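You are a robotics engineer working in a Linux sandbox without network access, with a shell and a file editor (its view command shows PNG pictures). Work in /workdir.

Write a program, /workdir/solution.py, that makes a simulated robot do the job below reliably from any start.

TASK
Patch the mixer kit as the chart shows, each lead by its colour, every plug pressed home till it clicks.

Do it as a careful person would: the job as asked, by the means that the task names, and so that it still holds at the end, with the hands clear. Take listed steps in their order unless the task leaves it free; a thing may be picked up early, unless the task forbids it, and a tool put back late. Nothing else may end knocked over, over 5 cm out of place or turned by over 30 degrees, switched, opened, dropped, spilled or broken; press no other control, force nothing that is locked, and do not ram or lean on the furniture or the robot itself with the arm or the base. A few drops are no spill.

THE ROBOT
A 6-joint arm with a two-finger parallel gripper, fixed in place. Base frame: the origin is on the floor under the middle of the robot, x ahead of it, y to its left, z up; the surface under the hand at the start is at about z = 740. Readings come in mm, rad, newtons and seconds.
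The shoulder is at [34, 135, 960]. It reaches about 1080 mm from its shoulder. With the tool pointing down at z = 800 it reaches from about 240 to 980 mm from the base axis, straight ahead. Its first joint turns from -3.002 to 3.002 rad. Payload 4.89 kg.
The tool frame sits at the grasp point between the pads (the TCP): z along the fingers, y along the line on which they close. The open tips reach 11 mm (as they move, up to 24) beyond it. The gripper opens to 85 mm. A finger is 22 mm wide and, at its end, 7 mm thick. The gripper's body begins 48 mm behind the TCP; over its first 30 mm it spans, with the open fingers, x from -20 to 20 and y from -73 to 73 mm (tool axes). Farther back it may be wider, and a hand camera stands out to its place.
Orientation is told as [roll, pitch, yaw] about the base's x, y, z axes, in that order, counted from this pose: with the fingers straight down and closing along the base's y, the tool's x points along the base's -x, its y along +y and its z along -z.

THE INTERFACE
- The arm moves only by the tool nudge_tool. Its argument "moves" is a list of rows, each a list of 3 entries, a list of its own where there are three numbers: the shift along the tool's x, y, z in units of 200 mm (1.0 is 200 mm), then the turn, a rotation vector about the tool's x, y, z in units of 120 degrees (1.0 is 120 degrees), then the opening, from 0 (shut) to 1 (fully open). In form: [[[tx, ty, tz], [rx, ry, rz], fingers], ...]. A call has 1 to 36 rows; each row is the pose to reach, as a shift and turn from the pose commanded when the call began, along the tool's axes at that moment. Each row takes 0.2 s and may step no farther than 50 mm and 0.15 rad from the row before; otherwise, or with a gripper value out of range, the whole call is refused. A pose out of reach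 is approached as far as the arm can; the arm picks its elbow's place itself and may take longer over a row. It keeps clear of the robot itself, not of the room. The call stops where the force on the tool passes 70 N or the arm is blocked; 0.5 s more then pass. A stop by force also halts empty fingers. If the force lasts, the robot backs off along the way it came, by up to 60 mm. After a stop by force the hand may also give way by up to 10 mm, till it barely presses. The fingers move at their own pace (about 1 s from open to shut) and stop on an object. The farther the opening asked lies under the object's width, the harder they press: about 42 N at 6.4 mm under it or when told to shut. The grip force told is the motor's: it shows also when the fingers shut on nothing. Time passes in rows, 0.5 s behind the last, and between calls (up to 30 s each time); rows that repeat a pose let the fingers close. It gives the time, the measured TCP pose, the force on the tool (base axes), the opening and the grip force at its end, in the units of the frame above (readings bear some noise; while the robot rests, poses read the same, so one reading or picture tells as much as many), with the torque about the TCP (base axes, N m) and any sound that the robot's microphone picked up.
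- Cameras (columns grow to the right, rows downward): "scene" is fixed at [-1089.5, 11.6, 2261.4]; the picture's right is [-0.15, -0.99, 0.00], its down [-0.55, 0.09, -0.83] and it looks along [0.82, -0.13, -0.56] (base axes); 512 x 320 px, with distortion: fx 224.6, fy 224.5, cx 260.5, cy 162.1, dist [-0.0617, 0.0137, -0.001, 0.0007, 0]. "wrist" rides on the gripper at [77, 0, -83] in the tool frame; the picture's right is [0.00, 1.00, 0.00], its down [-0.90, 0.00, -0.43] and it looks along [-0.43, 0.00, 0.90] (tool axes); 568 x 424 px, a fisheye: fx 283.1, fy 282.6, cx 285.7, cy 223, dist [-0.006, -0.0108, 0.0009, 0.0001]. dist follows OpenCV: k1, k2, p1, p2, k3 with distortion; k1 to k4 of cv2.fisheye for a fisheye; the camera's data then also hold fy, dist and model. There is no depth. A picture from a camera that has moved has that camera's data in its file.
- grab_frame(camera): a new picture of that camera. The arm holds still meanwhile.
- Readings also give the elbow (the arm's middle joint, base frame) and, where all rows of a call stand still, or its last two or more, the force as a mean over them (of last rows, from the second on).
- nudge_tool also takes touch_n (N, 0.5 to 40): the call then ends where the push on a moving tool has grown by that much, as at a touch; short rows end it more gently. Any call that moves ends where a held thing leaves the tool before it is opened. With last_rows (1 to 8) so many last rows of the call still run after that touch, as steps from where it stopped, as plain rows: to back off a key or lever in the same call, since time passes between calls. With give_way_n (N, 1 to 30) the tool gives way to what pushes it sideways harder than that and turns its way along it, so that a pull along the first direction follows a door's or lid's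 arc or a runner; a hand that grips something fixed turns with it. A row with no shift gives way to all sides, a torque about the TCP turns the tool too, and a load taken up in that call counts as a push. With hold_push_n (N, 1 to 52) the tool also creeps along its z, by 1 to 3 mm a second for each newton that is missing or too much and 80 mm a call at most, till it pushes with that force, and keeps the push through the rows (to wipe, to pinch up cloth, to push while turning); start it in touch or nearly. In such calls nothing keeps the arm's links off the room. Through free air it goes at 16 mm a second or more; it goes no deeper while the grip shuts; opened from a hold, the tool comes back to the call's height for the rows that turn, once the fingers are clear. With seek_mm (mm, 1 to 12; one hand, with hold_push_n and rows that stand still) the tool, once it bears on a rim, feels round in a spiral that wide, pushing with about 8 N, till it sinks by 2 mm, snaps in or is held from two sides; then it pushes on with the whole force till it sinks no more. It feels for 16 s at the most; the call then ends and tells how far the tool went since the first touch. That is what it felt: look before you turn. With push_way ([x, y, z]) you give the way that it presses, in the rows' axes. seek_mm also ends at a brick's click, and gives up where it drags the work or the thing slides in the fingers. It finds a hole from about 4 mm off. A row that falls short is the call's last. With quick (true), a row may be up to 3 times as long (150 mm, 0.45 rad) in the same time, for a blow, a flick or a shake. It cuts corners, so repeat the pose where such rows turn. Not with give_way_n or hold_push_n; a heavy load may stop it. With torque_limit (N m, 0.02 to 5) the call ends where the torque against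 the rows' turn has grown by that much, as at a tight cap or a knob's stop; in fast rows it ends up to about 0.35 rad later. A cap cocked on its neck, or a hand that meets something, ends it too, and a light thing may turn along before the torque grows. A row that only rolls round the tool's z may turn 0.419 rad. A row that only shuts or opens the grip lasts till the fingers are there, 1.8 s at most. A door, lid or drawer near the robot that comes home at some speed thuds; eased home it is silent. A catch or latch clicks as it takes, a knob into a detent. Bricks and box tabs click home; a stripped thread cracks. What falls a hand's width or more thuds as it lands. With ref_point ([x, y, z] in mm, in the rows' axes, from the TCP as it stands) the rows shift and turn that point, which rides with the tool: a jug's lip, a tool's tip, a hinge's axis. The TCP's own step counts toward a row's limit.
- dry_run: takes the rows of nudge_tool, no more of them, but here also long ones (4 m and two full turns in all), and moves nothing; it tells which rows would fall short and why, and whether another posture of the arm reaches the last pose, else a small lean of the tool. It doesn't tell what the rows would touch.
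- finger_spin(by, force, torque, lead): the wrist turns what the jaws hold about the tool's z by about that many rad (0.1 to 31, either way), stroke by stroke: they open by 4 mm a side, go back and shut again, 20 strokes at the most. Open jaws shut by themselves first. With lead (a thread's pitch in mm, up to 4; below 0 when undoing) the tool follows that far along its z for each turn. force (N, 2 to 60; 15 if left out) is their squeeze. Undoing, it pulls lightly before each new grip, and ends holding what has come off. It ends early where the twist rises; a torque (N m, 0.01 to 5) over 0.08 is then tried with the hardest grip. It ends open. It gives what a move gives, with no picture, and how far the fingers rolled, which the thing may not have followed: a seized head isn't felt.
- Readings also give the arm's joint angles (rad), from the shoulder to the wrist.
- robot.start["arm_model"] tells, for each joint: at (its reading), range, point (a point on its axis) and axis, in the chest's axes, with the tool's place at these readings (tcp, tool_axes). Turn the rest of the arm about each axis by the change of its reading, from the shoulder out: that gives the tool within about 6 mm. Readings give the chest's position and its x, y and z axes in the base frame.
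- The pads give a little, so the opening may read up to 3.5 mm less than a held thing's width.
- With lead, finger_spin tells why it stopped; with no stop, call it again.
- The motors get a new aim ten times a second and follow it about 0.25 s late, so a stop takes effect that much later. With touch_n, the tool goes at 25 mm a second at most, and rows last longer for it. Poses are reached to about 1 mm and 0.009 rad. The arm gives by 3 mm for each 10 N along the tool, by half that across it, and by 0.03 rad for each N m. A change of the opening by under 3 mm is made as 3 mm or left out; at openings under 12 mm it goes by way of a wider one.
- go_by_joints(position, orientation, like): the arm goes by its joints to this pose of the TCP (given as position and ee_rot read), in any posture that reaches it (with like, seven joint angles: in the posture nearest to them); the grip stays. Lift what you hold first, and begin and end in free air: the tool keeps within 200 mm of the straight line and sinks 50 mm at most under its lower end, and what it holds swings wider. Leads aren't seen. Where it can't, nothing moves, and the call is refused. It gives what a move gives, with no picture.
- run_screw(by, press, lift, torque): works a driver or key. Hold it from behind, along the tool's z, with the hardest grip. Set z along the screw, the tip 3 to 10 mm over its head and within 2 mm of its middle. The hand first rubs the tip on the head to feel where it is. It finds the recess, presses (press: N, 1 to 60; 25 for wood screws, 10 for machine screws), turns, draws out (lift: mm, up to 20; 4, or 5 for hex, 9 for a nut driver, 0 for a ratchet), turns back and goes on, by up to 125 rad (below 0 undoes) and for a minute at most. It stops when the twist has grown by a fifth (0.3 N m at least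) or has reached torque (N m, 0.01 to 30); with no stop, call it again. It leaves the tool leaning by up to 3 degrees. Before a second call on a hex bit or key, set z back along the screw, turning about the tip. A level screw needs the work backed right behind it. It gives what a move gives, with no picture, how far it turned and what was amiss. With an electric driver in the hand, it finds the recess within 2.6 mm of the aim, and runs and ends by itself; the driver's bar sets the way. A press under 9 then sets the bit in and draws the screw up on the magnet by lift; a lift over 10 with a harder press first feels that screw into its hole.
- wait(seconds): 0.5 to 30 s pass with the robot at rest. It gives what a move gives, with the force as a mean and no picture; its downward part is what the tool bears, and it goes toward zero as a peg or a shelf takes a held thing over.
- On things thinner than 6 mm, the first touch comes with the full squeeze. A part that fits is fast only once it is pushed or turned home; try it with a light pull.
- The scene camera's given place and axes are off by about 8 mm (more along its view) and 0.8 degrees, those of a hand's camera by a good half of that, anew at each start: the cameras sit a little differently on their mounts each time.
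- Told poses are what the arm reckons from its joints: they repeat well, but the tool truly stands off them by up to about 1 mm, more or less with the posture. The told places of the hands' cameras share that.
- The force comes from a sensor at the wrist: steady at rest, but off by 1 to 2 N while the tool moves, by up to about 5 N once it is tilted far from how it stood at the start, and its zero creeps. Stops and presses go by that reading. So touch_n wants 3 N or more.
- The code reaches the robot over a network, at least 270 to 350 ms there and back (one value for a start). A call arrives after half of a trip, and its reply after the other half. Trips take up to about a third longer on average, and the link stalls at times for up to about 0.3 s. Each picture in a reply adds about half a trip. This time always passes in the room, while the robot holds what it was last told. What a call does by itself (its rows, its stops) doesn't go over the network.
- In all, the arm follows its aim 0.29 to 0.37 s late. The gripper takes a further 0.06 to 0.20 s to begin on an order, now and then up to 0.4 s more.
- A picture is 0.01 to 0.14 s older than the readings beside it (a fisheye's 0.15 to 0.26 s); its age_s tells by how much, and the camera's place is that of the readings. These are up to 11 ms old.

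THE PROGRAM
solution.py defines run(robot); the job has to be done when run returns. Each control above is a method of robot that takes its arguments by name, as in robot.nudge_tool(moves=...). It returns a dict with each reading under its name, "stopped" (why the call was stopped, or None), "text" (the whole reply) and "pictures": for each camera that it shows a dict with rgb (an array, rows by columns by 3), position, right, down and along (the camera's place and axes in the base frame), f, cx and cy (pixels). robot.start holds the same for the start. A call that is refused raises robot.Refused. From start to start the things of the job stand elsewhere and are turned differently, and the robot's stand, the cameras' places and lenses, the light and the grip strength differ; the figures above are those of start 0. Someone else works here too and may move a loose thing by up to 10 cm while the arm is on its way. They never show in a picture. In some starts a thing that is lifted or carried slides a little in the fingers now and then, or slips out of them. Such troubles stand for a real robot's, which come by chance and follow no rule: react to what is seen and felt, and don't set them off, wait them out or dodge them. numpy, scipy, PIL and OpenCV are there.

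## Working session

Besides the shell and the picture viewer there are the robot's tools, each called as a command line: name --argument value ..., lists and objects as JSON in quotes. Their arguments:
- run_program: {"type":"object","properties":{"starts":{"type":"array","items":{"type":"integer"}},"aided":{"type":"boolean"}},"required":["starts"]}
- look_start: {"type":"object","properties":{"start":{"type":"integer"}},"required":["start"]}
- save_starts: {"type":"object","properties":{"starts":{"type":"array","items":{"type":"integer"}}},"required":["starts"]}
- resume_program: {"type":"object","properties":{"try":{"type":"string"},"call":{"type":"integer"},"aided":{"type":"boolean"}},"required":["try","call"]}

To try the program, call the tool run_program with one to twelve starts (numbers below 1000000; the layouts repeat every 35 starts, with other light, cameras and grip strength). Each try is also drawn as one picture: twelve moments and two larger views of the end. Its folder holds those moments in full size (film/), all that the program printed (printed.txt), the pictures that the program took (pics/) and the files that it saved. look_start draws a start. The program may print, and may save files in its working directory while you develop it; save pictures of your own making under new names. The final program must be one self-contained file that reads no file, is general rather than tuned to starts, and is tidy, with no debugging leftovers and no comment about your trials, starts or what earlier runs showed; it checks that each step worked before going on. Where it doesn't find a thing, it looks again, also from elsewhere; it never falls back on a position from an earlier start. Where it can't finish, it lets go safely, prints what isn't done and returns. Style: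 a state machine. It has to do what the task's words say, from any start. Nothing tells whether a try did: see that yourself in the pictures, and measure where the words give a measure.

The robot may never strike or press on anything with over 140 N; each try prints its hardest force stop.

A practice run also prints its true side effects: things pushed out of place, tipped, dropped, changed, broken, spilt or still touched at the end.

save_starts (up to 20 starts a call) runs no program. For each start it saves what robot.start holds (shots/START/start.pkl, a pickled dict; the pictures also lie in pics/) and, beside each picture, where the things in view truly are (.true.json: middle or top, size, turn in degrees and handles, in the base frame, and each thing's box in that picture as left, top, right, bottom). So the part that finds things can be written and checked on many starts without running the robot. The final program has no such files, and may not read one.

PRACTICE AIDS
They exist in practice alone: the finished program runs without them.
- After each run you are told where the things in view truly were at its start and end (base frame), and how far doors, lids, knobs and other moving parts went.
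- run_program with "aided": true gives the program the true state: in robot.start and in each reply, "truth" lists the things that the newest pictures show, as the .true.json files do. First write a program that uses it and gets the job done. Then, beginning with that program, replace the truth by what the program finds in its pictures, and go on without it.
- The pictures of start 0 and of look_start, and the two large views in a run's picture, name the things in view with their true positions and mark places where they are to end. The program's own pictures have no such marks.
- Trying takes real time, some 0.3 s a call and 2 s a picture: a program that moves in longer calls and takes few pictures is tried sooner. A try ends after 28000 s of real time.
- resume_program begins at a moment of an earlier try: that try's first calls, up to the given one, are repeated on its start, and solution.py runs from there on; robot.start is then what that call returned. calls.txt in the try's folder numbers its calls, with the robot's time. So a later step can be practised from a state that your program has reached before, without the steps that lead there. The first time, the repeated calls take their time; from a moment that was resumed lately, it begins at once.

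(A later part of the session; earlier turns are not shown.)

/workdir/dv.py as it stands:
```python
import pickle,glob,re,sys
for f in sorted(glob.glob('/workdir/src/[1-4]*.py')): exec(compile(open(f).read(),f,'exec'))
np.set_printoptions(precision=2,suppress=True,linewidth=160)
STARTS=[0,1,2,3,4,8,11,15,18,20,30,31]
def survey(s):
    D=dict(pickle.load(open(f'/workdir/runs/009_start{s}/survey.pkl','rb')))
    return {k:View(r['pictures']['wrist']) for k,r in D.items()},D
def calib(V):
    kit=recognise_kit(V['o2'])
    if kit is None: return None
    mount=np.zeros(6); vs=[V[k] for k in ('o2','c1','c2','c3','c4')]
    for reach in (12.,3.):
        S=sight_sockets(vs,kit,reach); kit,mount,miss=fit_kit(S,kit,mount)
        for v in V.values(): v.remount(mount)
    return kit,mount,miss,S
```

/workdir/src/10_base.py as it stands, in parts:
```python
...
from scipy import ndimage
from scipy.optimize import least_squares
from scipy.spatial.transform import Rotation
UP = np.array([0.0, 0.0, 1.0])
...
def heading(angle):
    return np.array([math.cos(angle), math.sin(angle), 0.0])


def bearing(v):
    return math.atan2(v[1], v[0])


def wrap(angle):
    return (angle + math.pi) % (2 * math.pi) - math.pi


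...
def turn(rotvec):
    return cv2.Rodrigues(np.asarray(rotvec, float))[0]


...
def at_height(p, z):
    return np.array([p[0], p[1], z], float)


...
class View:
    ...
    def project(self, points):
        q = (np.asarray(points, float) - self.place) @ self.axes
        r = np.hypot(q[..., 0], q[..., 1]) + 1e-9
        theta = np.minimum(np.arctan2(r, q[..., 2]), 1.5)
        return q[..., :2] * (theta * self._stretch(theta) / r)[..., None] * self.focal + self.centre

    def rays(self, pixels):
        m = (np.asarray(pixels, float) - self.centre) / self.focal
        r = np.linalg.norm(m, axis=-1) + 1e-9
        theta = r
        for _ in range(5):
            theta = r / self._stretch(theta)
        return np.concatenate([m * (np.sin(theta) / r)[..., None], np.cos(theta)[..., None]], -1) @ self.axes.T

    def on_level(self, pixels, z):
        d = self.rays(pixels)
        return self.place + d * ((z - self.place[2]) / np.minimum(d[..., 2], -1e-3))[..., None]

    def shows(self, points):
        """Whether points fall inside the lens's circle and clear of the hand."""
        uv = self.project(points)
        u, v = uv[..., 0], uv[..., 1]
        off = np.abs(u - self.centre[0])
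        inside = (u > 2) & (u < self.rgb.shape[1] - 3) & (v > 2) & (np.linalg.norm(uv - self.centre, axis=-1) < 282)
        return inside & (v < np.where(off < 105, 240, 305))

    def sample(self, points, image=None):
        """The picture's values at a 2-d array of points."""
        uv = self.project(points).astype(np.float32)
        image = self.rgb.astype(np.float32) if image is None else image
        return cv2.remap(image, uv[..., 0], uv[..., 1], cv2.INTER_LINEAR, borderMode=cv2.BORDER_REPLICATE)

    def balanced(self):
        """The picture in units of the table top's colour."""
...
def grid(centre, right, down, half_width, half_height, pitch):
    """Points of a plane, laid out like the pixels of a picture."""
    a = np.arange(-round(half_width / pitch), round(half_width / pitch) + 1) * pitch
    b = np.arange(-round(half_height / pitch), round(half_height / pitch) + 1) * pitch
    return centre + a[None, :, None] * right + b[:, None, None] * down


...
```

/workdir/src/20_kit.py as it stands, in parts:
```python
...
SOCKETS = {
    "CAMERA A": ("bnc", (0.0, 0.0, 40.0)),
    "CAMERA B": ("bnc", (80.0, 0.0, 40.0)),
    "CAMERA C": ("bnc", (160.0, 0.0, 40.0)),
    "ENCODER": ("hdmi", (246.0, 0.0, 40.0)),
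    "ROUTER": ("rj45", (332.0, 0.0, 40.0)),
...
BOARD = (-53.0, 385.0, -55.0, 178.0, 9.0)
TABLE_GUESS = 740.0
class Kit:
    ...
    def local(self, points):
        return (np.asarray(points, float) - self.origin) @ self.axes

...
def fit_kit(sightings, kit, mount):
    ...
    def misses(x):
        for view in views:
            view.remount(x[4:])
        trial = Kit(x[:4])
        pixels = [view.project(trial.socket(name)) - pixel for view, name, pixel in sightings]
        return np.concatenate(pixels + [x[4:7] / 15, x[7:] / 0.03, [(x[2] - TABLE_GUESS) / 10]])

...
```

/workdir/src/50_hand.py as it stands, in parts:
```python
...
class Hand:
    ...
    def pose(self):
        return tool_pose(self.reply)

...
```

View /workdir/v/a.png

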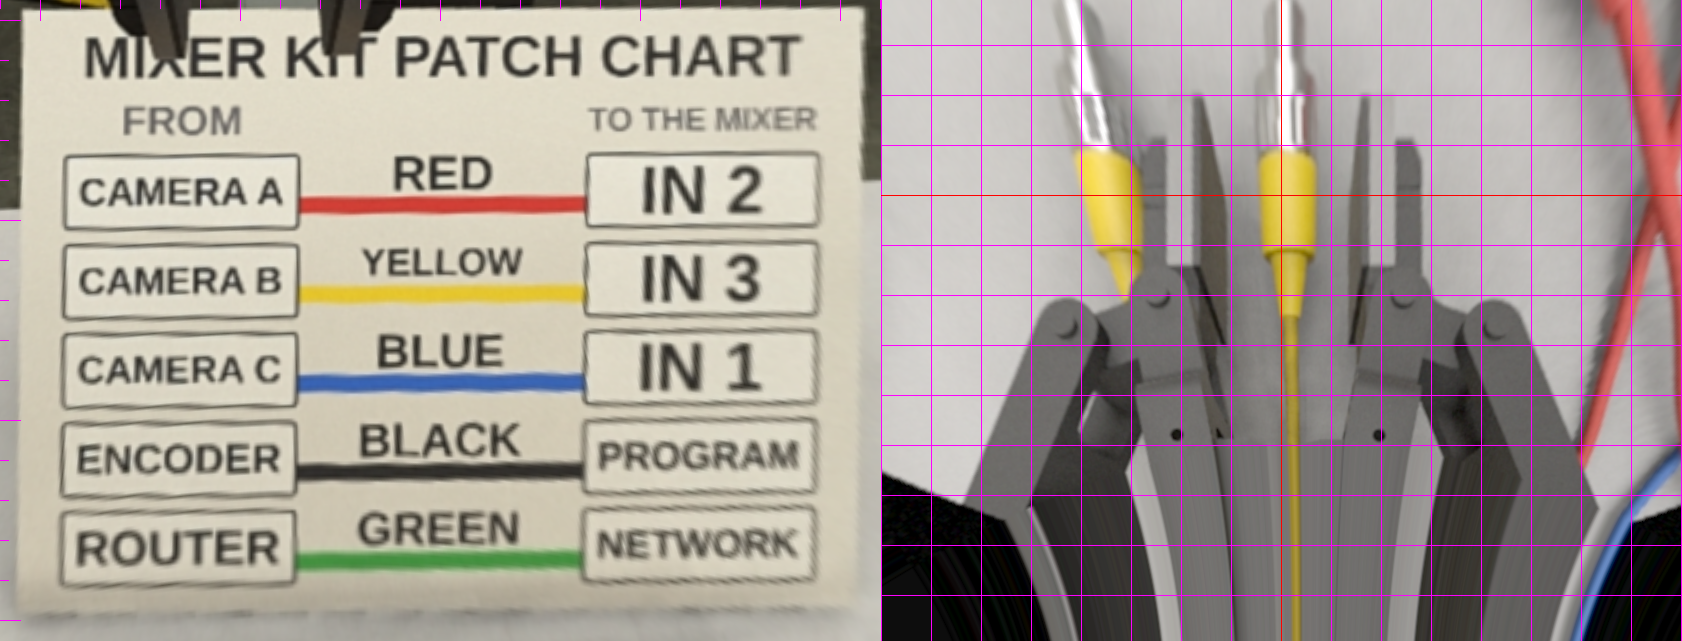

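```bash
cd /workdir
python3 - <<'E'
import re
s=open('/workdir/src/20_kit.py').read()
s=s.replace("[(x[2] - TABLE_GUESS) / 10]","[(x[2] - TABLE_GUESS) / 2]")
open('/workdir/src/20_kit.py','w').write(s)
E
cat > src/30_chart.py <<'E'

# ---------------------------------------------------------------- colours

HUES = {"red": (2.0, 16.0, 0.42), "yellow": (52.0, 12.0, 0.45), "green": (122.0, 35.0, 0.27), "blue": (218.0, 22.0, 0.42)}
LEADS = {"red": "bnc", "yellow": "bnc", "blue": "bnc", "black": "hdmi", "green": "rj45"}


def ramp(x, low, high):
    return np.clip((x - low) / (high - low), 0.0, 1.0)


def likeness(view, colour):
    """Per pixel, from 0 to 1, how much the picture has a lead's colour."""
    hue, saturation, value = cv2.split(cv2.cvtColor(view.balanced(), cv2.COLOR_RGB2HSV))
    if colour == "black":
        return ramp(value, 0.72, 0.38) * ramp(saturation * value, 0.2, 0.1)
    middle, spread, least = HUES[colour]
    off = np.abs((hue - middle + 180) % 360 - 180)
    return ramp(off, spread + 3, spread - 3) * ramp(saturation, least - 0.17, least + 0.17) * ramp(value, 0.06, 0.14)


# ---------------------------------------------------------------- the chart

# The card leans back; places on it are (across, up the slope) from the middle of its lower edge.
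CHART_SIZE, CHART_LEAN, CHART_FOOT = (420.0, 300.0), math.radians(30), 5.0
CHART_ROWS = 203.0 - 44.5 * np.arange(5)
BAR_HALF_LENGTH = 71.0
GLYPHS = {
    "A": ("..#..", ".#.#.", ".#.#.", ".#.#.", "#####", "#...#", "#...#"),
    "B": ("####.", "#...#", "#...#", "####.", "#...#", "#...#", "####."),
    "C": (".###.", "#...#", "#....", "#....", "#....", "#...#", ".###."),
    "1": ("..#..", "###..", "..#..", "..#..", "..#..", "..#..", "#####"),
    "2": (".###.", "#...#", "....#", "..##.", ".#...", "#....", "#####"),
    "3": (".###.", "#...#", "....#", "..##.", "....#", "#...#", ".###."),
}


class Chart:
    def __init__(self, x, y, yaw, table):
        self.foot = np.array([x, y, table + CHART_FOOT])
        self.across, self.back = heading(yaw), heading(yaw + math.pi / 2)
        self.slope = math.cos(CHART_LEAN) * UP + math.sin(CHART_LEAN) * self.back

    def at(self, across, up):
        return self.foot + np.multiply.outer(across, self.across) + np.multiply.outer(up, self.slope)


def colour_bar(view, colour, kit):
    """End pixels of the chart's bar of a colour: the thickest long straight streak behind the board."""
    labels, count = ndimage.label(likeness(view, colour) > 0.5)
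    best = (0, None)
    for label in 1 + np.flatnonzero(np.bincount(labels.ravel())[1:count + 1] > 120):
        pixels = np.argwhere(labels == label)[:, ::-1].astype(float)
        middle = pixels.mean(axis=0)
        _, spread, axes = np.linalg.svd(pixels - middle, full_matrices=False)
        length, width = spread * math.sqrt(12 / len(pixels))
        behind = kit.local(view.on_level(middle, kit.table))[1] > BOARD[3]
        if behind and 50 < length < 220 and width < 0.15 * length and len(pixels) > best[0]:
            ends = middle + np.outer([-0.5, 0.5], axes[0] * length)
            best = (len(pixels), ends[np.argsort(view.rays(ends) @ kit.u)])
    return best[1]


def locate_chart(view, kit):
    """The chart's pose and the colour of each row from the top, or None."""
    bars = {colour: colour_bar(view, colour, kit) for colour in HUES}
    if any(ends is None for ends in bars.values()):
        return None
    order = sorted(bars, key=lambda colour: -view.rays(bars[colour])[:, 2].sum())
    fits = []
    for black_row in range(5):
        colours = order[:black_row] + ["black"] + order[black_row:]

        def misses(x):
            chart = Chart(*x, kit.table)
            ends = np.array([-BAR_HALF_LENGTH, BAR_HALF_LENGTH])
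            return np.concatenate([(view.project(chart.at(ends, np.full(2, up))) - bars[colour]).ravel()
                                   for colour, up in zip(colours, CHART_ROWS) if colour != "black"])

        fit = least_squares(misses, [*kit.world([160, 240, 0])[:2], kit.pose[3]], loss="soft_l1", x_scale="jac")
        fits.append((np.median(np.abs(fit.fun)), Chart(*fit.x, kit.table), colours))
    miss, chart, colours = min(fits, key=lambda fit: fit[0])
    return (chart, colours) if miss < 2.0 else None


def last_sign_scores(view, chart, side, row, signs):
    """How well the last sign in a row's left (-1) or right (+1) box matches each of the given signs."""
    pitch = 0.4
    centre = chart.at(side * 130.0, CHART_ROWS[row] + 6.5)
    grey = view.sample(grid(centre, chart.across, -chart.slope, 54.5, 14.5, pitch)).mean(axis=2)
    ink = ramp(grey, np.percentile(grey, 85), np.percentile(grey, 2))
    labels = ndimage.label(ink > 0.5)[0]
    marks = [box for box in ndimage.find_objects(labels)
             if 9 < (box[0].stop - box[0].start) * pitch < 27 and (box[1].stop - box[1].start) * pitch > 5]
    if not marks:
        return np.zeros(len(signs))
    mark = cv2.resize(ink[max(marks, key=lambda box: box[1].stop)], (5, 7), interpolation=cv2.INTER_AREA)
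    return np.array([np.corrcoef(mark.ravel(), [c == "#" for c in "".join(GLYPHS[sign])])[0, 1] for sign in signs])


def read_chart(view, chart, colours):
    """For each lead its front-row socket and its mixer socket, or None if the print is not clear."""
    rows = [row for row, colour in enumerate(colours) if LEADS[colour] == "bnc"]
    routes = {colour: [name for name, (kind, _) in SOCKETS.items() if kind == LEADS[colour]]
              for colour in colours if LEADS[colour] != "bnc"}
    for side, word, signs in ((-1, "CAMERA ", "ABC"), (1, "IN ", "123")):
        scores = np.nan_to_num([last_sign_scores(view, chart, side, row, signs) for row in rows])
        picks = linear_sum_assignment(scores, maximize=True)[1]
        if np.sum(picks == scores.argmax(axis=1)) < 3 or scores.max(axis=1).min() < 0.4:
            return None
        for row, pick in zip(rows, picks):
            routes.setdefault(colours[row], []).append(word + signs[pick])
    return routes

E
sed -i 's/from scipy.optimize import least_squares/from scipy.optimize import least_squares, linear_sum_assignment/' src/10_base.py
cat > src/35_plugs.py <<'E'

# ---------------------------------------------------------------- plugs

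# Plug frame: origin in the middle of the body's front face, x toward the nose, y along the body's width.
BODY_LENGTH, BOOT_LENGTH, CABLE = 28.0, 12.0, 4.2
SHAPES = {
    "bnc": {"width": 14.0, "height": 14.0, "nose": 10.0, "colour_ends": -12.0},
    "hdmi": {"width": 20.0, "height": 12.0, "nose": 9.0, "colour_ends": 0.0},
    "rj45": {"width": 15.0, "height": 13.0, "nose": 13.0, "colour_ends": 0.0},
}


def ring(x, radius):
    a = np.arange(16) * math.pi / 8
    return np.column_stack([np.full(16, x), radius * np.cos(a), radius * np.sin(a)])


def coloured_parts(kind):
    """Corner points of the plug's coloured convex parts: its body and its boot."""
    shape = SHAPES[kind]
    if kind == "bnc":
        body = np.vstack([ring(x, shape["width"] / 2) for x in (shape["colour_ends"], -BODY_LENGTH)])
    else:
        half = np.array([BODY_LENGTH, shape["width"], shape["height"]]) / 2
        signs = np.array([[x, y, z] for x in (-1, 1) for y in (-1, 1) for z in (-1, 1)])
        body = np.vstack([signs * (half - 1.0 + np.eye(3)[k]) for k in range(3)]) - [half[0], 0, 0]
    return body, np.vstack([ring(-BODY_LENGTH, 4.4), ring(-BODY_LENGTH - BOOT_LENGTH, 2.4)])


class Plug:
    def __init__(self, colour, face, angles):
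        """angles: bearing of the nose, its dip under the level, and the roll about the plug's length."""
        self.colour, self.kind = colour, LEADS[colour]
        self.shape = SHAPES[self.kind]
        self.face, self.angles = np.array(face, float), np.array(angles, float)
        self.axes = turn(UP * angles[0]) @ turn([0, angles[1], 0]) @ turn([angles[2], 0, 0])
        self.way = self.axes[:, 0]
        self.middle = self.along(-BODY_LENGTH / 2)
        self.on_edge = abs(math.sin(angles[2])) > 0.7

    def along(self, x):
        return self.face + np.multiply.outer(x, self.way)

    def world(self, local):
        return self.face + np.asarray(local) @ self.axes.T


def plug_stencils(kind):
    """Weights that score a plan of a colour (1 mm a pixel) for a plug, at each of 36 bearings."""
    shape = SHAPES[kind]
    half, front = shape["width"] / 2, shape["colour_ends"]
    p = grid(np.zeros(2), np.array([1.0, 0.0]), np.array([0.0, 1.0]), 32, 32, 1.0)
    stencils = []
    for angle in np.arange(36) * math.pi / 18:
        x = p @ heading(angle)[:2] + (front - BODY_LENGTH) / 2
        y = np.abs(p @ heading(angle + math.pi / 2)[:2])
        rear = -BODY_LENGTH - x
        zones = [(0.7, (x < front - 1) & (rear < -1) & (y < half - 1)),
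                 (0.3, (rear > 0) & (rear < 16) & (y < 3.5 - 0.14 * rear)),
                 (-0.35, (x > front + 2.5) & (x < front + 11) & (y < half)),
                 (-0.35, (x < front) & (rear < 0) & (y > half + 2) & (y < half + 5)),
                 (-0.3, (rear > 3.5) & (rear < 14) & (y > 6) & (y < half + 4))]
        stencils.append(sum(weight * zone / zone.sum() for weight, zone in zones).astype(np.float32))
    return stencils


STENCILS = {kind: plug_stencils(kind) for kind in SHAPES}


def spot_plugs(view, colour, kit, centre, reach, level=0.0, hidden=None):
    """Plugs of a colour that lie within reach of a centre, roughly, as (score, plug), the clearest first."""
    shape = SHAPES[LEADS[colour]]
    points = grid(at_height(centre, kit.table + level + shape["height"] / 2), kit.u, kit.v, reach, reach, 1.0)
    image = likeness(view, colour)
    if hidden is not None:
        image = np.where(hidden, np.float32(0), image)
    seen = view.shows(points)
    plan = view.sample(points, image) * seen
    depth = cv2.distanceTransform((plan > 0.5).astype(np.uint8), cv2.DIST_L2, 5)
    cores = (depth > 4.6) & (depth == ndimage.maximum_filter(depth, 7)) & (ndimage.maximum_filter(depth, 21) < 19)
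    padded = np.pad(plan, 42)
    found = []
    for row, col in np.argwhere(cores):
        window = padded[row:row + 85, col:col + 85]
        scores = np.array([cv2.matchTemplate(window, stencil, cv2.TM_CCORR) for stencil in STENCILS[LEADS[colour]]])
        k, down, right = np.unravel_index(scores.argmax(), scores.shape)
        yaw = kit.pose[3] + k * math.pi / 18
        middle = points[row, col] + (right - 10) * kit.u + (down - 10) * kit.v
        plug = Plug(colour, middle + heading(yaw) * (BODY_LENGTH - shape["colour_ends"]) / 2, [yaw, 0, 0])
        if scores.max() > 0.55 and view.shows(plug.along(np.array([-42.0, 4.0]))).all():
            found.append((float(scores.max()), plug))
    return distinct(found)


def distinct(found):
    kept = []
    for score, plug in sorted(found, key=lambda item: -item[0]):
        if all(np.linalg.norm(plug.along(-18.0) - other.along(-18.0)) > 12 for _, other in kept):
            kept.append((score, plug))
    return kept


def outline_marks(view, image, plug, reach):
    """Points on the plug's outline (plug frame), the outline's normals, and the pixels where the colour ends."""
    parts = coloured_parts(plug.kind)
    hulls = [view.project(plug.world(part)).astype(np.float32) for part in parts]
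    points, normals = [], []
    for part, pixels, other in zip(parts, hulls, hulls[::-1]):
        order, cover = cv2.convexHull(pixels, returnPoints=False).ravel(), cv2.convexHull(other)
        lengths = np.linalg.norm(pixels[np.roll(order, -1)] - pixels[order], axis=1)
        ends = np.cumsum(lengths)
        for s in np.arange(0.5, ends[-1], max(2.0, ends[-1] / 60)):
            i = np.searchsorted(ends, s)
            a, b, t = order[i], order[(i + 1) % len(order)], 1 - (ends[i] - s) / lengths[i]
            pixel, edge = pixels[a] + t * (pixels[b] - pixels[a]), (pixels[b] - pixels[a]) / lengths[i]
            point = part[a] + t * (part[b] - part[a])
            if point[0] > 0.5 - BODY_LENGTH - BOOT_LENGTH and cv2.pointPolygonTest(cover, pixel.tolist(), True) < -1.5:
                points.append(point)
                normals.append([edge[1], -edge[0]])
    points, normals = np.array(points), np.array(normals)
    steps = np.arange(-reach - 2, reach + 2.1, 0.5)
    start = view.project(plug.world(points))
    lines = (start[:, None] + steps[None, :, None] * normals[:, None]).astype(np.float32)
    profile = cv2.remap(image, lines[..., 0], lines[..., 1], cv2.INTER_LINEAR)
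    fall = profile[:, :-8] - profile[:, 8:]
    best = np.argmax(fall * (1 - 0.3 * np.abs(steps[4:-4]) / reach), axis=1)
    near = np.take_along_axis(profile, best[:, None] + np.arange(9), axis=1)
    drop = np.maximum(near[:, :-1] - near[:, 1:], 0) + 1e-6
    offset = steps[best] + drop @ (0.25 + 0.5 * np.arange(8)) / drop.sum(axis=1)
    good = (fall[np.arange(len(best)), best] > 0.45) & view.shows(plug.world(points))
    return points[good], normals[good], (start + offset[:, None] * normals)[good], len(points)


def fit_plug(views, plug, firmness):
    """Fit a plug's outline to pictures; firmness weighs its height and dip against change.

    Returns the plug and the share of its outline that the pictures bear out."""
    images = [likeness(view, plug.colour) for view in views]
    first = plug
    weights = np.array([0.02, 0.02, firmness, 0.5, 30 * firmness, 2.0 if plug.kind != "bnc" else 100.0])

    def moved(x):
        trial = Plug(first.colour, np.zeros(3), first.angles + x[3:])
        return Plug(first.colour, first.along(-20.0) + x[:3] + 20 * trial.way, trial.angles)

    x = np.zeros(7)
    for reach in (9, 6, 3, 2):
        marks = [outline_marks(view, image, plug, reach) for view, image in zip(views, images)]

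        def misses(x):
            trial = moved(x[:6])
            gaps = [np.sum((view.project(trial.world(points)) - pixels) * normals, axis=1) + x[6]
                    for view, (points, normals, pixels, _) in zip(views, marks)]
            return np.concatenate(gaps + [weights * x[:6], [2.0 * x[6]]])

        fit = least_squares(misses, x, loss="soft_l1", f_scale=0.6, x_scale=[1, 1, 1, 0.05, 0.05, 0.1, 1], max_nfev=15)
        x, plug = fit.x, moved(fit.x[:6])
    return plug, np.sum(np.abs(fit.fun[:-7]) < 1.0) / sum(mark[3] for mark in marks)

E
cat > t6.py <<'E'
from dv import *
import time
for s in STARTS:
    V,D=survey(s); kit,mount,_,_=calib(V)
    c=locate_chart(V['ch'],kit); ch=[t for t in D['ch']['truth'] if 'chart' in t['name']][0]
    chart,cols=c
    sc=[np.array([last_sign_scores(V['ch'],chart,sd,r,sg) for r in range(3)]) for sd,sg in((-1,'ABC'),(1,'123'))]
    mg=[(np.sort(x,1)[:,2]-np.sort(x,1)[:,1]).min() for x in sc]
    r=read_chart(V['ch'],chart,cols)
    print(s,round(kit.table,1),(chart.foot+chart.back*96.5-ch['centre'])[:2],round(np.degrees(wrap(bearing(chart.across)-np.radians(ch['yaw']))),1),np.array(mg),r and ''.join(k[0]+a[-1]+b[-1] for k,(a,b) in r.items()))
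    o=[]
    for tag,cs in (('L',('red','yellow','blue')),('R',('black','green'))):
        v=V[tag]
        for col in cs:
            t0=time.time()
            T=[t for t in D[tag]['truth'] if t['name']==col+' plug']
            F=spot_plugs(v,col,kit,kit.world([-190 if tag=='L' else 520,50,0]),260)
            t1=time.time()
            for scr,p in F:
                p,q=fit_plug([v],p,1.0)
                c=p.along((p.shape['nose']-40)/2)
                t=min(T,key=lambda t:np.linalg.norm(c-t['centre']))
                e=np.linalg.norm((c-t['centre'])[:2])
                o.append(f"{col[:3]} {scr:.2f}/{q:.2f} e{e:.1f} a{np.degrees(wrap(p.angles[0]-np.radians(t['yaw']+90))):.0f}")
    print('   ',len(o),' | '.join(o),round(t1-t0,2),round(time.time()-t1,2))
E
python3 t6.py
```

```text
0 738.1 [-0.69 -0.83] -0.4 [0.01 0.28] None
    13 red 0.97/0.96 e2.1 a0 | red 0.97/1.00 e1.5 a1 | yel 0.89/1.00 e1.3 a0 | blu 0.97/0.96 e1.3 a180 | blu 0.95/0.96 e1.9 a-180 | bla 0.91/0.97 e1.2 a-0 | bla 0.81/0.88 e264.1 a83 | bla 0.81/0.94 e249.8 a-98 | bla 0.68/0.42 e192.9 a71 | bla 0.65/0.85 e210.3 a83 | bla 0.65/0.85 e183.8 a-96 | gre 0.92/0.97 e0.6 a-1 | gre 0.92/1.00 e0.3 a-0 0.55 0.07
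1 739.4 [-1.24  1.22] -0.0 [0.23 0.26] bRMgRKrA2yB3bC1
    12 red 0.99/1.00 e2.0 a1 | red 0.98/0.96 e2.5 a1 | blu 0.99/1.00 e2.3 a-0 | blu 0.98/1.00 e2.6 a-0 | bla 0.92/0.60 e2.4 a-1 | bla 0.81/0.91 e277.4 a74 | bla 0.81/0.88 e261.1 a-107 | bla 0.70/0.86 e223.5 a74 | bla 0.69/0.79 e197.3 a-105 | bla 0.67/0.33 e201.5 a-126 | gre 0.98/0.97 e2.1 a1 | gre 0.98/1.00 e2.1 a1 0.25 0.07
2 739.5 [-2.67 -1.34] -0.3 [0.19 0.24] bRMgRKrA2yB3bC1
    13 red 0.97/0.92 e1.9 a1 | red 0.97/1.00 e1.7 a1 | blu 0.97/0.96 e0.8 a0 | blu 0.97/1.00 e1.5 a0 | bla 0.96/1.00 e1.9 a0 | bla 0.80/0.84 e244.6 a-89 | bla 0.76/0.81 e258.0 a93 | bla 0.68/0.34 e206.4 a-106 | bla 0.67/0.33 e191.0 a74 | bla 0.67/0.85 e201.2 a92 | bla 0.66/0.79 e174.9 a-86 | gre 0.96/1.00 e0.8 a-1 | gre 0.94/0.94 e0.7 a-1 0.16 0.06
3 739.0 [ 0.72 -0.12] 0.5 [0.12 0.25] bRMgRKrA2yB3bC1
    14 red 0.97/1.00 e1.7 a1 | red 0.97/0.96 e2.4 a1 | yel 0.97/1.00 e1.9 a0 | blu 0.98/1.00 e2.4 a0 | blu 0.98/1.00 e2.5 a-0 | bla 0.96/1.00 e1.8 a-0 | bla 0.95/1.00 e1.8 a2 | bla 0.81/0.90 e183.6 a-52 | bla 0.78/0.77 e195.3 a127 | bla 0.69/0.85 e139.4 a128 | bla 0.68/0.27 e176.3 a-68 | bla 0.68/0.80 e113.9 a-50 | gre 0.95/1.00 e2.2 a0 | gre 0.92/0.91 e2.6 a-0 0.16 0.06
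4 738.7 [ 1.   -1.37] -0.1 [0.21 0.27] bRMgRKrA2yB3bC1
    14 red 0.93/1.00 e1.5 a1 | red 0.93/1.00 e1.6 a-1 | yel 0.98/0.96 e0.9 a3 | blu 0.99/0.96 e1.6 a-0 | blu 0.99/1.00 e1.3 a0 | bla 0.91/0.92 e2.3 a-0 | bla 0.88/1.00 e2.2 a-0 | bla 0.80/0.88 e217.5 a110 | bla 0.79/0.78 e209.6 a-74 | bla 0.69/0.89 e144.6 a107 | bla 0.69/0.82 e128.0 a-72 | bla 0.68/0.32 e218.7 a-102 | gre 0.98/0.94 e1.9 a0 | gre 0.97/0.95 e2.7 a0 0.74 0.07
8 739.8 [-4.51  0.55] 0.1 [0.2  0.26] bRMgRKrA2yB3bC1
    15 red 0.99/1.00 e2.6 a0 | red 0.99/1.00 e3.0 a1 | blu 0.98/0.96 e2.6 a0 | blu 0.98/1.00 e2.8 a-0 | bla 0.94/1.00 e3.1 a-0 | bla 0.92/1.00 e2.6 a-0 | bla 0.79/0.87 e233.1 a100 | bla 0.77/0.74 e222.5 a-83 | bla 0.68/0.82 e168.6 a100 | bla 0.67/0.28 e185.5 a82 | bla 0.67/0.79 e147.4 a-80 | bla 0.57/0.86 e253.8 a7 | gre 0.96/1.00 e2.0 a0 | gre 0.96/1.00 e2.6 a0 | gre 0.83/0.76 e332.6 a25 1.18 0.13
11 739.8 [-1.44 -0.37] 0.4 [0.25 0.3 ] bRMgRKrA2yB3bC1
    14 red 0.98/0.96 e1.7 a-0 | red 0.98/0.93 e2.1 a-0 | blu 0.98/1.00 e1.6 a0 | blu 0.98/1.00 e1.1 a0 | bla 0.94/1.00 e0.3 a1 | bla 0.93/1.00 e0.7 a-0 | bla 0.79/0.67 e210.8 a114 | bla 0.79/0.81 e197.7 a-70 | bla 0.71/0.89 e148.6 a115 | bla 0.70/0.86 e124.7 a-66 | bla 0.68/0.28 e192.1 a-88 | bla 0.67/0.37 e161.8 a91 | gre 0.98/1.00 e0.8 a-1 | gre 0.97/1.00 e0.7 a1 0.77 0.06
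15 738.8 [-0.79  1.18] -0.3 [0.13 0.25] bRMgRKrA2yB3bC1
    14 red 0.98/1.00 e1.5 a0 | red 0.96/1.00 e1.4 a1 | blu 0.98/1.00 e1.6 a-0 | blu 0.79/0.54 e1.5 a-0 | bla 0.89/0.97 e1.0 a-0 | bla 0.87/1.00 e0.9 a-0 | bla 0.82/0.88 e193.3 a-59 | bla 0.80/0.88 e207.3 a120 | bla 0.71/0.79 e120.6 a-58 | bla 0.70/0.86 e145.2 a121 | bla 0.70/0.48 e152.6 a108 | gre 0.99/1.00 e1.8 a1 | gre 0.98/0.97 e1.9 a0 | gre 0.86/0.75 e347.1 a10 1.25 0.11
18 739.0 [-1.3  -1.29] -0.4 [0.06 0.2 ] bRMgRKrA2yB3bC1
    14 red 0.95/0.92 e2.7 a0 | red 0.93/0.96 e2.5 a1 | yel 0.97/0.96 e2.5 a0 | blu 0.98/0.96 e2.0 a-0 | blu 0.98/1.00 e2.2 a1 | bla 0.93/0.97 e2.1 a0 | bla 0.84/0.53 e2.3 a-0 | bla 0.82/0.84 e242.9 a-92 | bla 0.81/0.87 e254.9 a88 | bla 0.68/0.55 e196.9 a85 | bla 0.68/0.82 e194.1 a88 | bla 0.66/0.79 e170.6 a-90 | gre 0.96/0.94 e1.8 a-0 | gre 0.96/0.95 e1.9 a0 0.62 0.07
20 738.9 [ 1.33 -2.51] -0.6 [0.11 0.28] bRMgRKrA2yB3bC1
    11 red 0.99/1.00 e1.8 a-0 | red 0.98/1.00 e2.2 a0 | yel 0.97/1.00 e0.9 a1 | blu 0.98/1.00 e0.7 a-0 | blu 0.98/1.00 e1.2 a0 | bla 0.79/0.87 e274.4 a107 | bla 0.78/0.87 e255.8 a-78 | bla 0.66/0.85 e231.0 a105 | bla 0.65/0.79 e202.9 a-74 | gre 0.98/0.97 e2.8 a0 | gre 0.97/1.00 e2.3 a-0 0.27 0.06
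30 739.5 [-0.82 -1.04] -0.1 [0.04 0.25] None
    14 red 0.97/0.96 e1.6 a0 | red 0.97/0.96 e1.0 a1 | yel 0.89/0.68 e2.3 a0 | blu 0.98/1.00 e0.7 a0 | blu 0.97/0.96 e0.7 a-0 | bla 0.91/1.00 e2.4 a1 | bla 0.89/1.00 e2.4 a0 | bla 0.80/0.84 e201.0 a-77 | bla 0.80/0.84 e209.8 a104 | bla 0.69/0.85 e143.8 a103 | bla 0.69/0.82 e123.8 a-75 | bla 0.67/0.37 e202.1 a-93 | gre 0.96/0.97 e2.6 a0 | gre 0.94/1.00 e2.7 a-0 0.18 0.06
31 739.4 [-2.04 -2.42] -0.2 [0.2  0.23] bRMgRKrA2yB3bC1
    11 red 0.99/1.00 e1.5 a-178 | red 0.98/0.96 e1.4 a-179 | yel 0.97/0.96 e1.2 a1 | blu 0.97/0.96 e1.2 a-1 | blu 0.96/0.96 e0.6 a-0 | bla 0.83/0.91 e256.2 a-107 | bla 0.80/0.88 e275.9 a76 | bla 0.70/0.86 e233.3 a74 | bla 0.70/0.82 e203.0 a-105 | gre 0.96/0.94 e1.8 a0 | gre 0.96/0.97 e1.4 a0 0.32 0.05
```

```bash
cd /workdir && ls && wc -l src/*.py && cat src/10_base.py
```

```text
__pycache__
dev_survey.py
dv.py
lib.py
mont.py
pics
runs
shots
show.py
solution.py
src
start0
t1.py
t2.py
t3.py
t4.py
t5.py
t6.py
v
  213 src/10_base.py
  123 src/20_kit.py
  114 src/30_chart.py
  159 src/35_plugs.py
   59 src/50_hand.py
  668 total
import math

import cv2
import numpy as np
from scipy import ndimage
from scipy.optimize import least_squares, linear_sum_assignment
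from scipy.spatial.transform import Rotation

UP = np.array([0.0, 0.0, 1.0])

# ---------------------------------------------------------------- geometry


def unit(v):
    v = np.asarray(v, float)
    return v / np.linalg.norm(v)


def heading(angle):
    return np.array([math.cos(angle), math.sin(angle), 0.0])


def bearing(v):
    return math.atan2(v[1], v[0])


def wrap(angle):
    return (angle + math.pi) % (2 * math.pi) - math.pi


def cross(a, b):
    return np.array([a[1] * b[2] - a[2] * b[1], a[2] * b[0] - a[0] * b[2], a[0] * b[1] - a[1] * b[0]])


def turn(rotvec):
    return cv2.Rodrigues(np.asarray(rotvec, float))[0]


def rotvec_of(R):
    return Rotation.from_matrix(R).as_rotvec()


def nearest_rotation(M):
    u, _, vt = np.linalg.svd(M)
    return u @ vt


def at_height(p, z):
    return np.array([p[0], p[1], z], float)


def tool_pose(reply):
    R = Rotation.from_euler("xyz", reply["ee_rot"]).as_matrix() @ np.diag([-1.0, 1.0, -1.0])
    return np.array(reply["position"], float), R


# ---------------------------------------------------------------- the arm's kinematics

SHOULDER = np.array([60.0, 0.0, 960.0])
UPPER_ARM, FOREARM, SIDE_OFFSET, WRIST_LINK, HAND_LENGTH = 425.0, 392.0, 134.0, 100.0, 242.0
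JOINT_RANGE = np.array([[-2.6, 2.6], [-1.2, 1.7], [0.22, 2.66], [-1.0, 4.5], [0.3, 2.84], [-3.0, 3.0]])


def arm_plane(p, z):
    """Turn of the first joint, the shoulder's axis and the second wrist axis for a TCP and a finger direction."""
    w = p - HAND_LENGTH * z - SHOULDER
    q0 = bearing(w) - math.asin(min(1.0, SIDE_OFFSET / max(math.hypot(w[0], w[1]), 1.0)))
    side = heading(q0 + math.pi / 2)
    return q0, side, unit(cross(z, side))


def wrist_roll(p, R):
    link = arm_plane(p, R[:, 2])[2]
    return math.atan2(cross(R[:, 0], link) @ R[:, 2], -link @ R[:, 0])


def joints_for(p, R):
    """The six joint angles with the elbow up, or None where the pose is out of easy reach."""
    z = R[:, 2]
    q0, side, link = arm_plane(p, z)
    out = heading(q0)
    w = p - HAND_LENGTH * z - WRIST_LINK * link - SHOULDER
    a, b = w @ out, w[2]
    c = (a * a + b * b - UPPER_ARM ** 2 - FOREARM ** 2) / (2 * UPPER_ARM * FOREARM)
    if abs(c) > 1 or a < 120:
        return None
    elbow = math.acos(c)
    lift = math.atan2(a, b) - math.atan2(FOREARM * math.sin(elbow), UPPER_ARM + FOREARM * c)
    q = np.array([q0, lift, elbow, lift + elbow - math.atan2(-link[2], link @ out),
                  math.acos(np.clip(z @ side, -1, 1)), wrist_roll(p, R)])
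    return q if np.all((q > JOINT_RANGE[:, 0]) & (q < JOINT_RANGE[:, 1])) else None


def between(start, end, pivot=np.zeros(3), step=40.0, angle=0.13):
    """Poses from start to end: the pivot (tool frame) goes straight, and the last joint stays in its range."""
    (p0, R0), (p1, R1) = start, end
    a, b = p0 + R0 @ pivot, p1 + R1 @ pivot
    roll0, roll1 = wrist_roll(p0, R0), wrist_roll(p1, R1)
    axis = cross(R0[:, 2], R1[:, 2])
    swing = axis / max(np.linalg.norm(axis), 1e-9) * math.atan2(np.linalg.norm(axis), R0[:, 2] @ R1[:, 2])
    twist = rotvec_of((turn(swing) @ R0).T @ R1)[2]
    if abs(twist - (roll1 - roll0)) > math.pi:
        twist -= math.copysign(2 * math.pi, twist)
    turned = math.hypot(np.linalg.norm(swing), twist)
    n = max(1, math.ceil(max((np.linalg.norm(b - a) + turned * np.linalg.norm(pivot)) / step, turned / angle)))
    poses = []
    for t in np.arange(1, n + 1) / n:
        R = turn(swing * t) @ R0 @ turn(UP * twist * t)
        poses.append((a + (b - a) * t - R @ pivot, R))
    return poses


# ---------------------------------------------------------------- the hand's camera

LENS_PLACE = np.array([77.0, 0.0, -83.0])
LENS_AXES = nearest_rotation(np.array([[0, 1, 0], [-0.9023, 0, -0.4313], [-0.4313, 0, 0.9023]]).T)


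def viewing_pose(target, distance, lens_side, slant=0.0):
    """Tool pose that shows the target in the part of the picture that the fingers leave free.

    The camera stands on the lens_side (a bearing) of the hand and sees the target from a direction
    that leans by slant from the vertical, toward that side."""
    side = heading(lens_side)
    eye = target + distance * (math.cos(slant) * UP + math.sin(slant) * side)
    lean = slant + 0.24
    along = -math.cos(lean) * UP - math.sin(lean) * side
    down = math.sin(lean) * UP - math.cos(lean) * side
    R = np.column_stack([cross(down, along), down, along]) @ LENS_AXES.T
    return eye - R @ LENS_PLACE, R


class View:
    """A picture of the hand's camera with its geometry."""

    def __init__(self, picture, mount=np.zeros(6)):
        self.rgb = np.asarray(picture["rgb"])
        self.told_place = np.array(picture["position"], float)
        self.told_axes = nearest_rotation(np.column_stack([picture["right"], picture["down"], picture["along"]]))
        self.focal = np.array([picture["f"], picture["fy"]])
        self.centre = np.array([picture["cx"], picture["cy"]])
        self.dist = np.array(picture["dist"])
        self.remount(mount)

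    def remount(self, mount):
        """Apply the error of the camera's mount: a shift and a turn in the camera's own axes."""
        self.place = self.told_place + self.told_axes @ mount[:3]
        self.axes = self.told_axes @ turn(mount[3:])

    def _stretch(self, theta):
        t, k = theta * theta, self.dist
        return 1 + t * (k[0] + t * (k[1] + t * (k[2] + t * k[3])))

    def project(self, points):
        q = (np.asarray(points, float) - self.place) @ self.axes
        r = np.hypot(q[..., 0], q[..., 1]) + 1e-9
        theta = np.minimum(np.arctan2(r, q[..., 2]), 1.5)
        return q[..., :2] * (theta * self._stretch(theta) / r)[..., None] * self.focal + self.centre

    def rays(self, pixels):
        m = (np.asarray(pixels, float) - self.centre) / self.focal
        r = np.linalg.norm(m, axis=-1) + 1e-9
        theta = r
        for _ in range(5):
            theta = r / self._stretch(theta)
        return np.concatenate([m * (np.sin(theta) / r)[..., None], np.cos(theta)[..., None]], -1) @ self.axes.T

    def on_level(self, pixels, z):
        d = self.rays(pixels)
        return self.place + d * ((z - self.place[2]) / np.minimum(d[..., 2], -1e-3))[..., None]

    def shows(self, points):
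        """Whether points fall inside the lens's circle and clear of the hand."""
        uv = self.project(points)
        u, v = uv[..., 0], uv[..., 1]
        off = np.abs(u - self.centre[0])
        inside = (u > 2) & (u < self.rgb.shape[1] - 3) & (v > 2) & (np.linalg.norm(uv - self.centre, axis=-1) < 282)
        return inside & (v < np.where(off < 105, 240, 305))

    def sample(self, points, image=None):
        """The picture's values at a 2-d array of points."""
        uv = self.project(points).astype(np.float32)
        image = self.rgb.astype(np.float32) if image is None else image
        return cv2.remap(image, uv[..., 0], uv[..., 1], cv2.INTER_LINEAR, borderMode=cv2.BORDER_REPLICATE)

    def balanced(self):
        """The picture in units of the table top's colour."""
        rgb = self.rgb.astype(np.float32)
        some = rgb[20:300:4, 80:490:4].reshape(-1, 3)
        grey = some[np.ptp(some, axis=1) < 0.3 * some.max(axis=1)]
        grey = grey if len(grey) > 50 else some
        light = grey.sum(axis=1)
        return rgb / np.median(grey[light >= np.percentile(light, 60)], axis=0).astype(np.float32)


def grid(centre, right, down, half_width, half_height, pitch):
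    """Points of a plane, laid out like the pixels of a picture."""
    a = np.arange(-round(half_width / pitch), round(half_width / pitch) + 1) * pitch
    b = np.arange(-round(half_height / pitch), round(half_height / pitch) + 1) * pitch
    return centre + a[None, :, None] * right + b[:, None, None] * down


def peak_of(score):
    """Height and sub-pixel (column, row) of the highest value."""
    row, col = np.unravel_index(np.argmax(score), score.shape)

    def vertex(line, i):
        if i in (0, len(line) - 1):
            return float(i)
        return i + 0.5 * (line[i - 1] - line[i + 1]) / min(line[i - 1] - 2 * line[i] + line[i + 1], -1e-9)

    return float(score[row, col]), np.array([vertex(score[row], col), vertex(score[:, col], row)])
```

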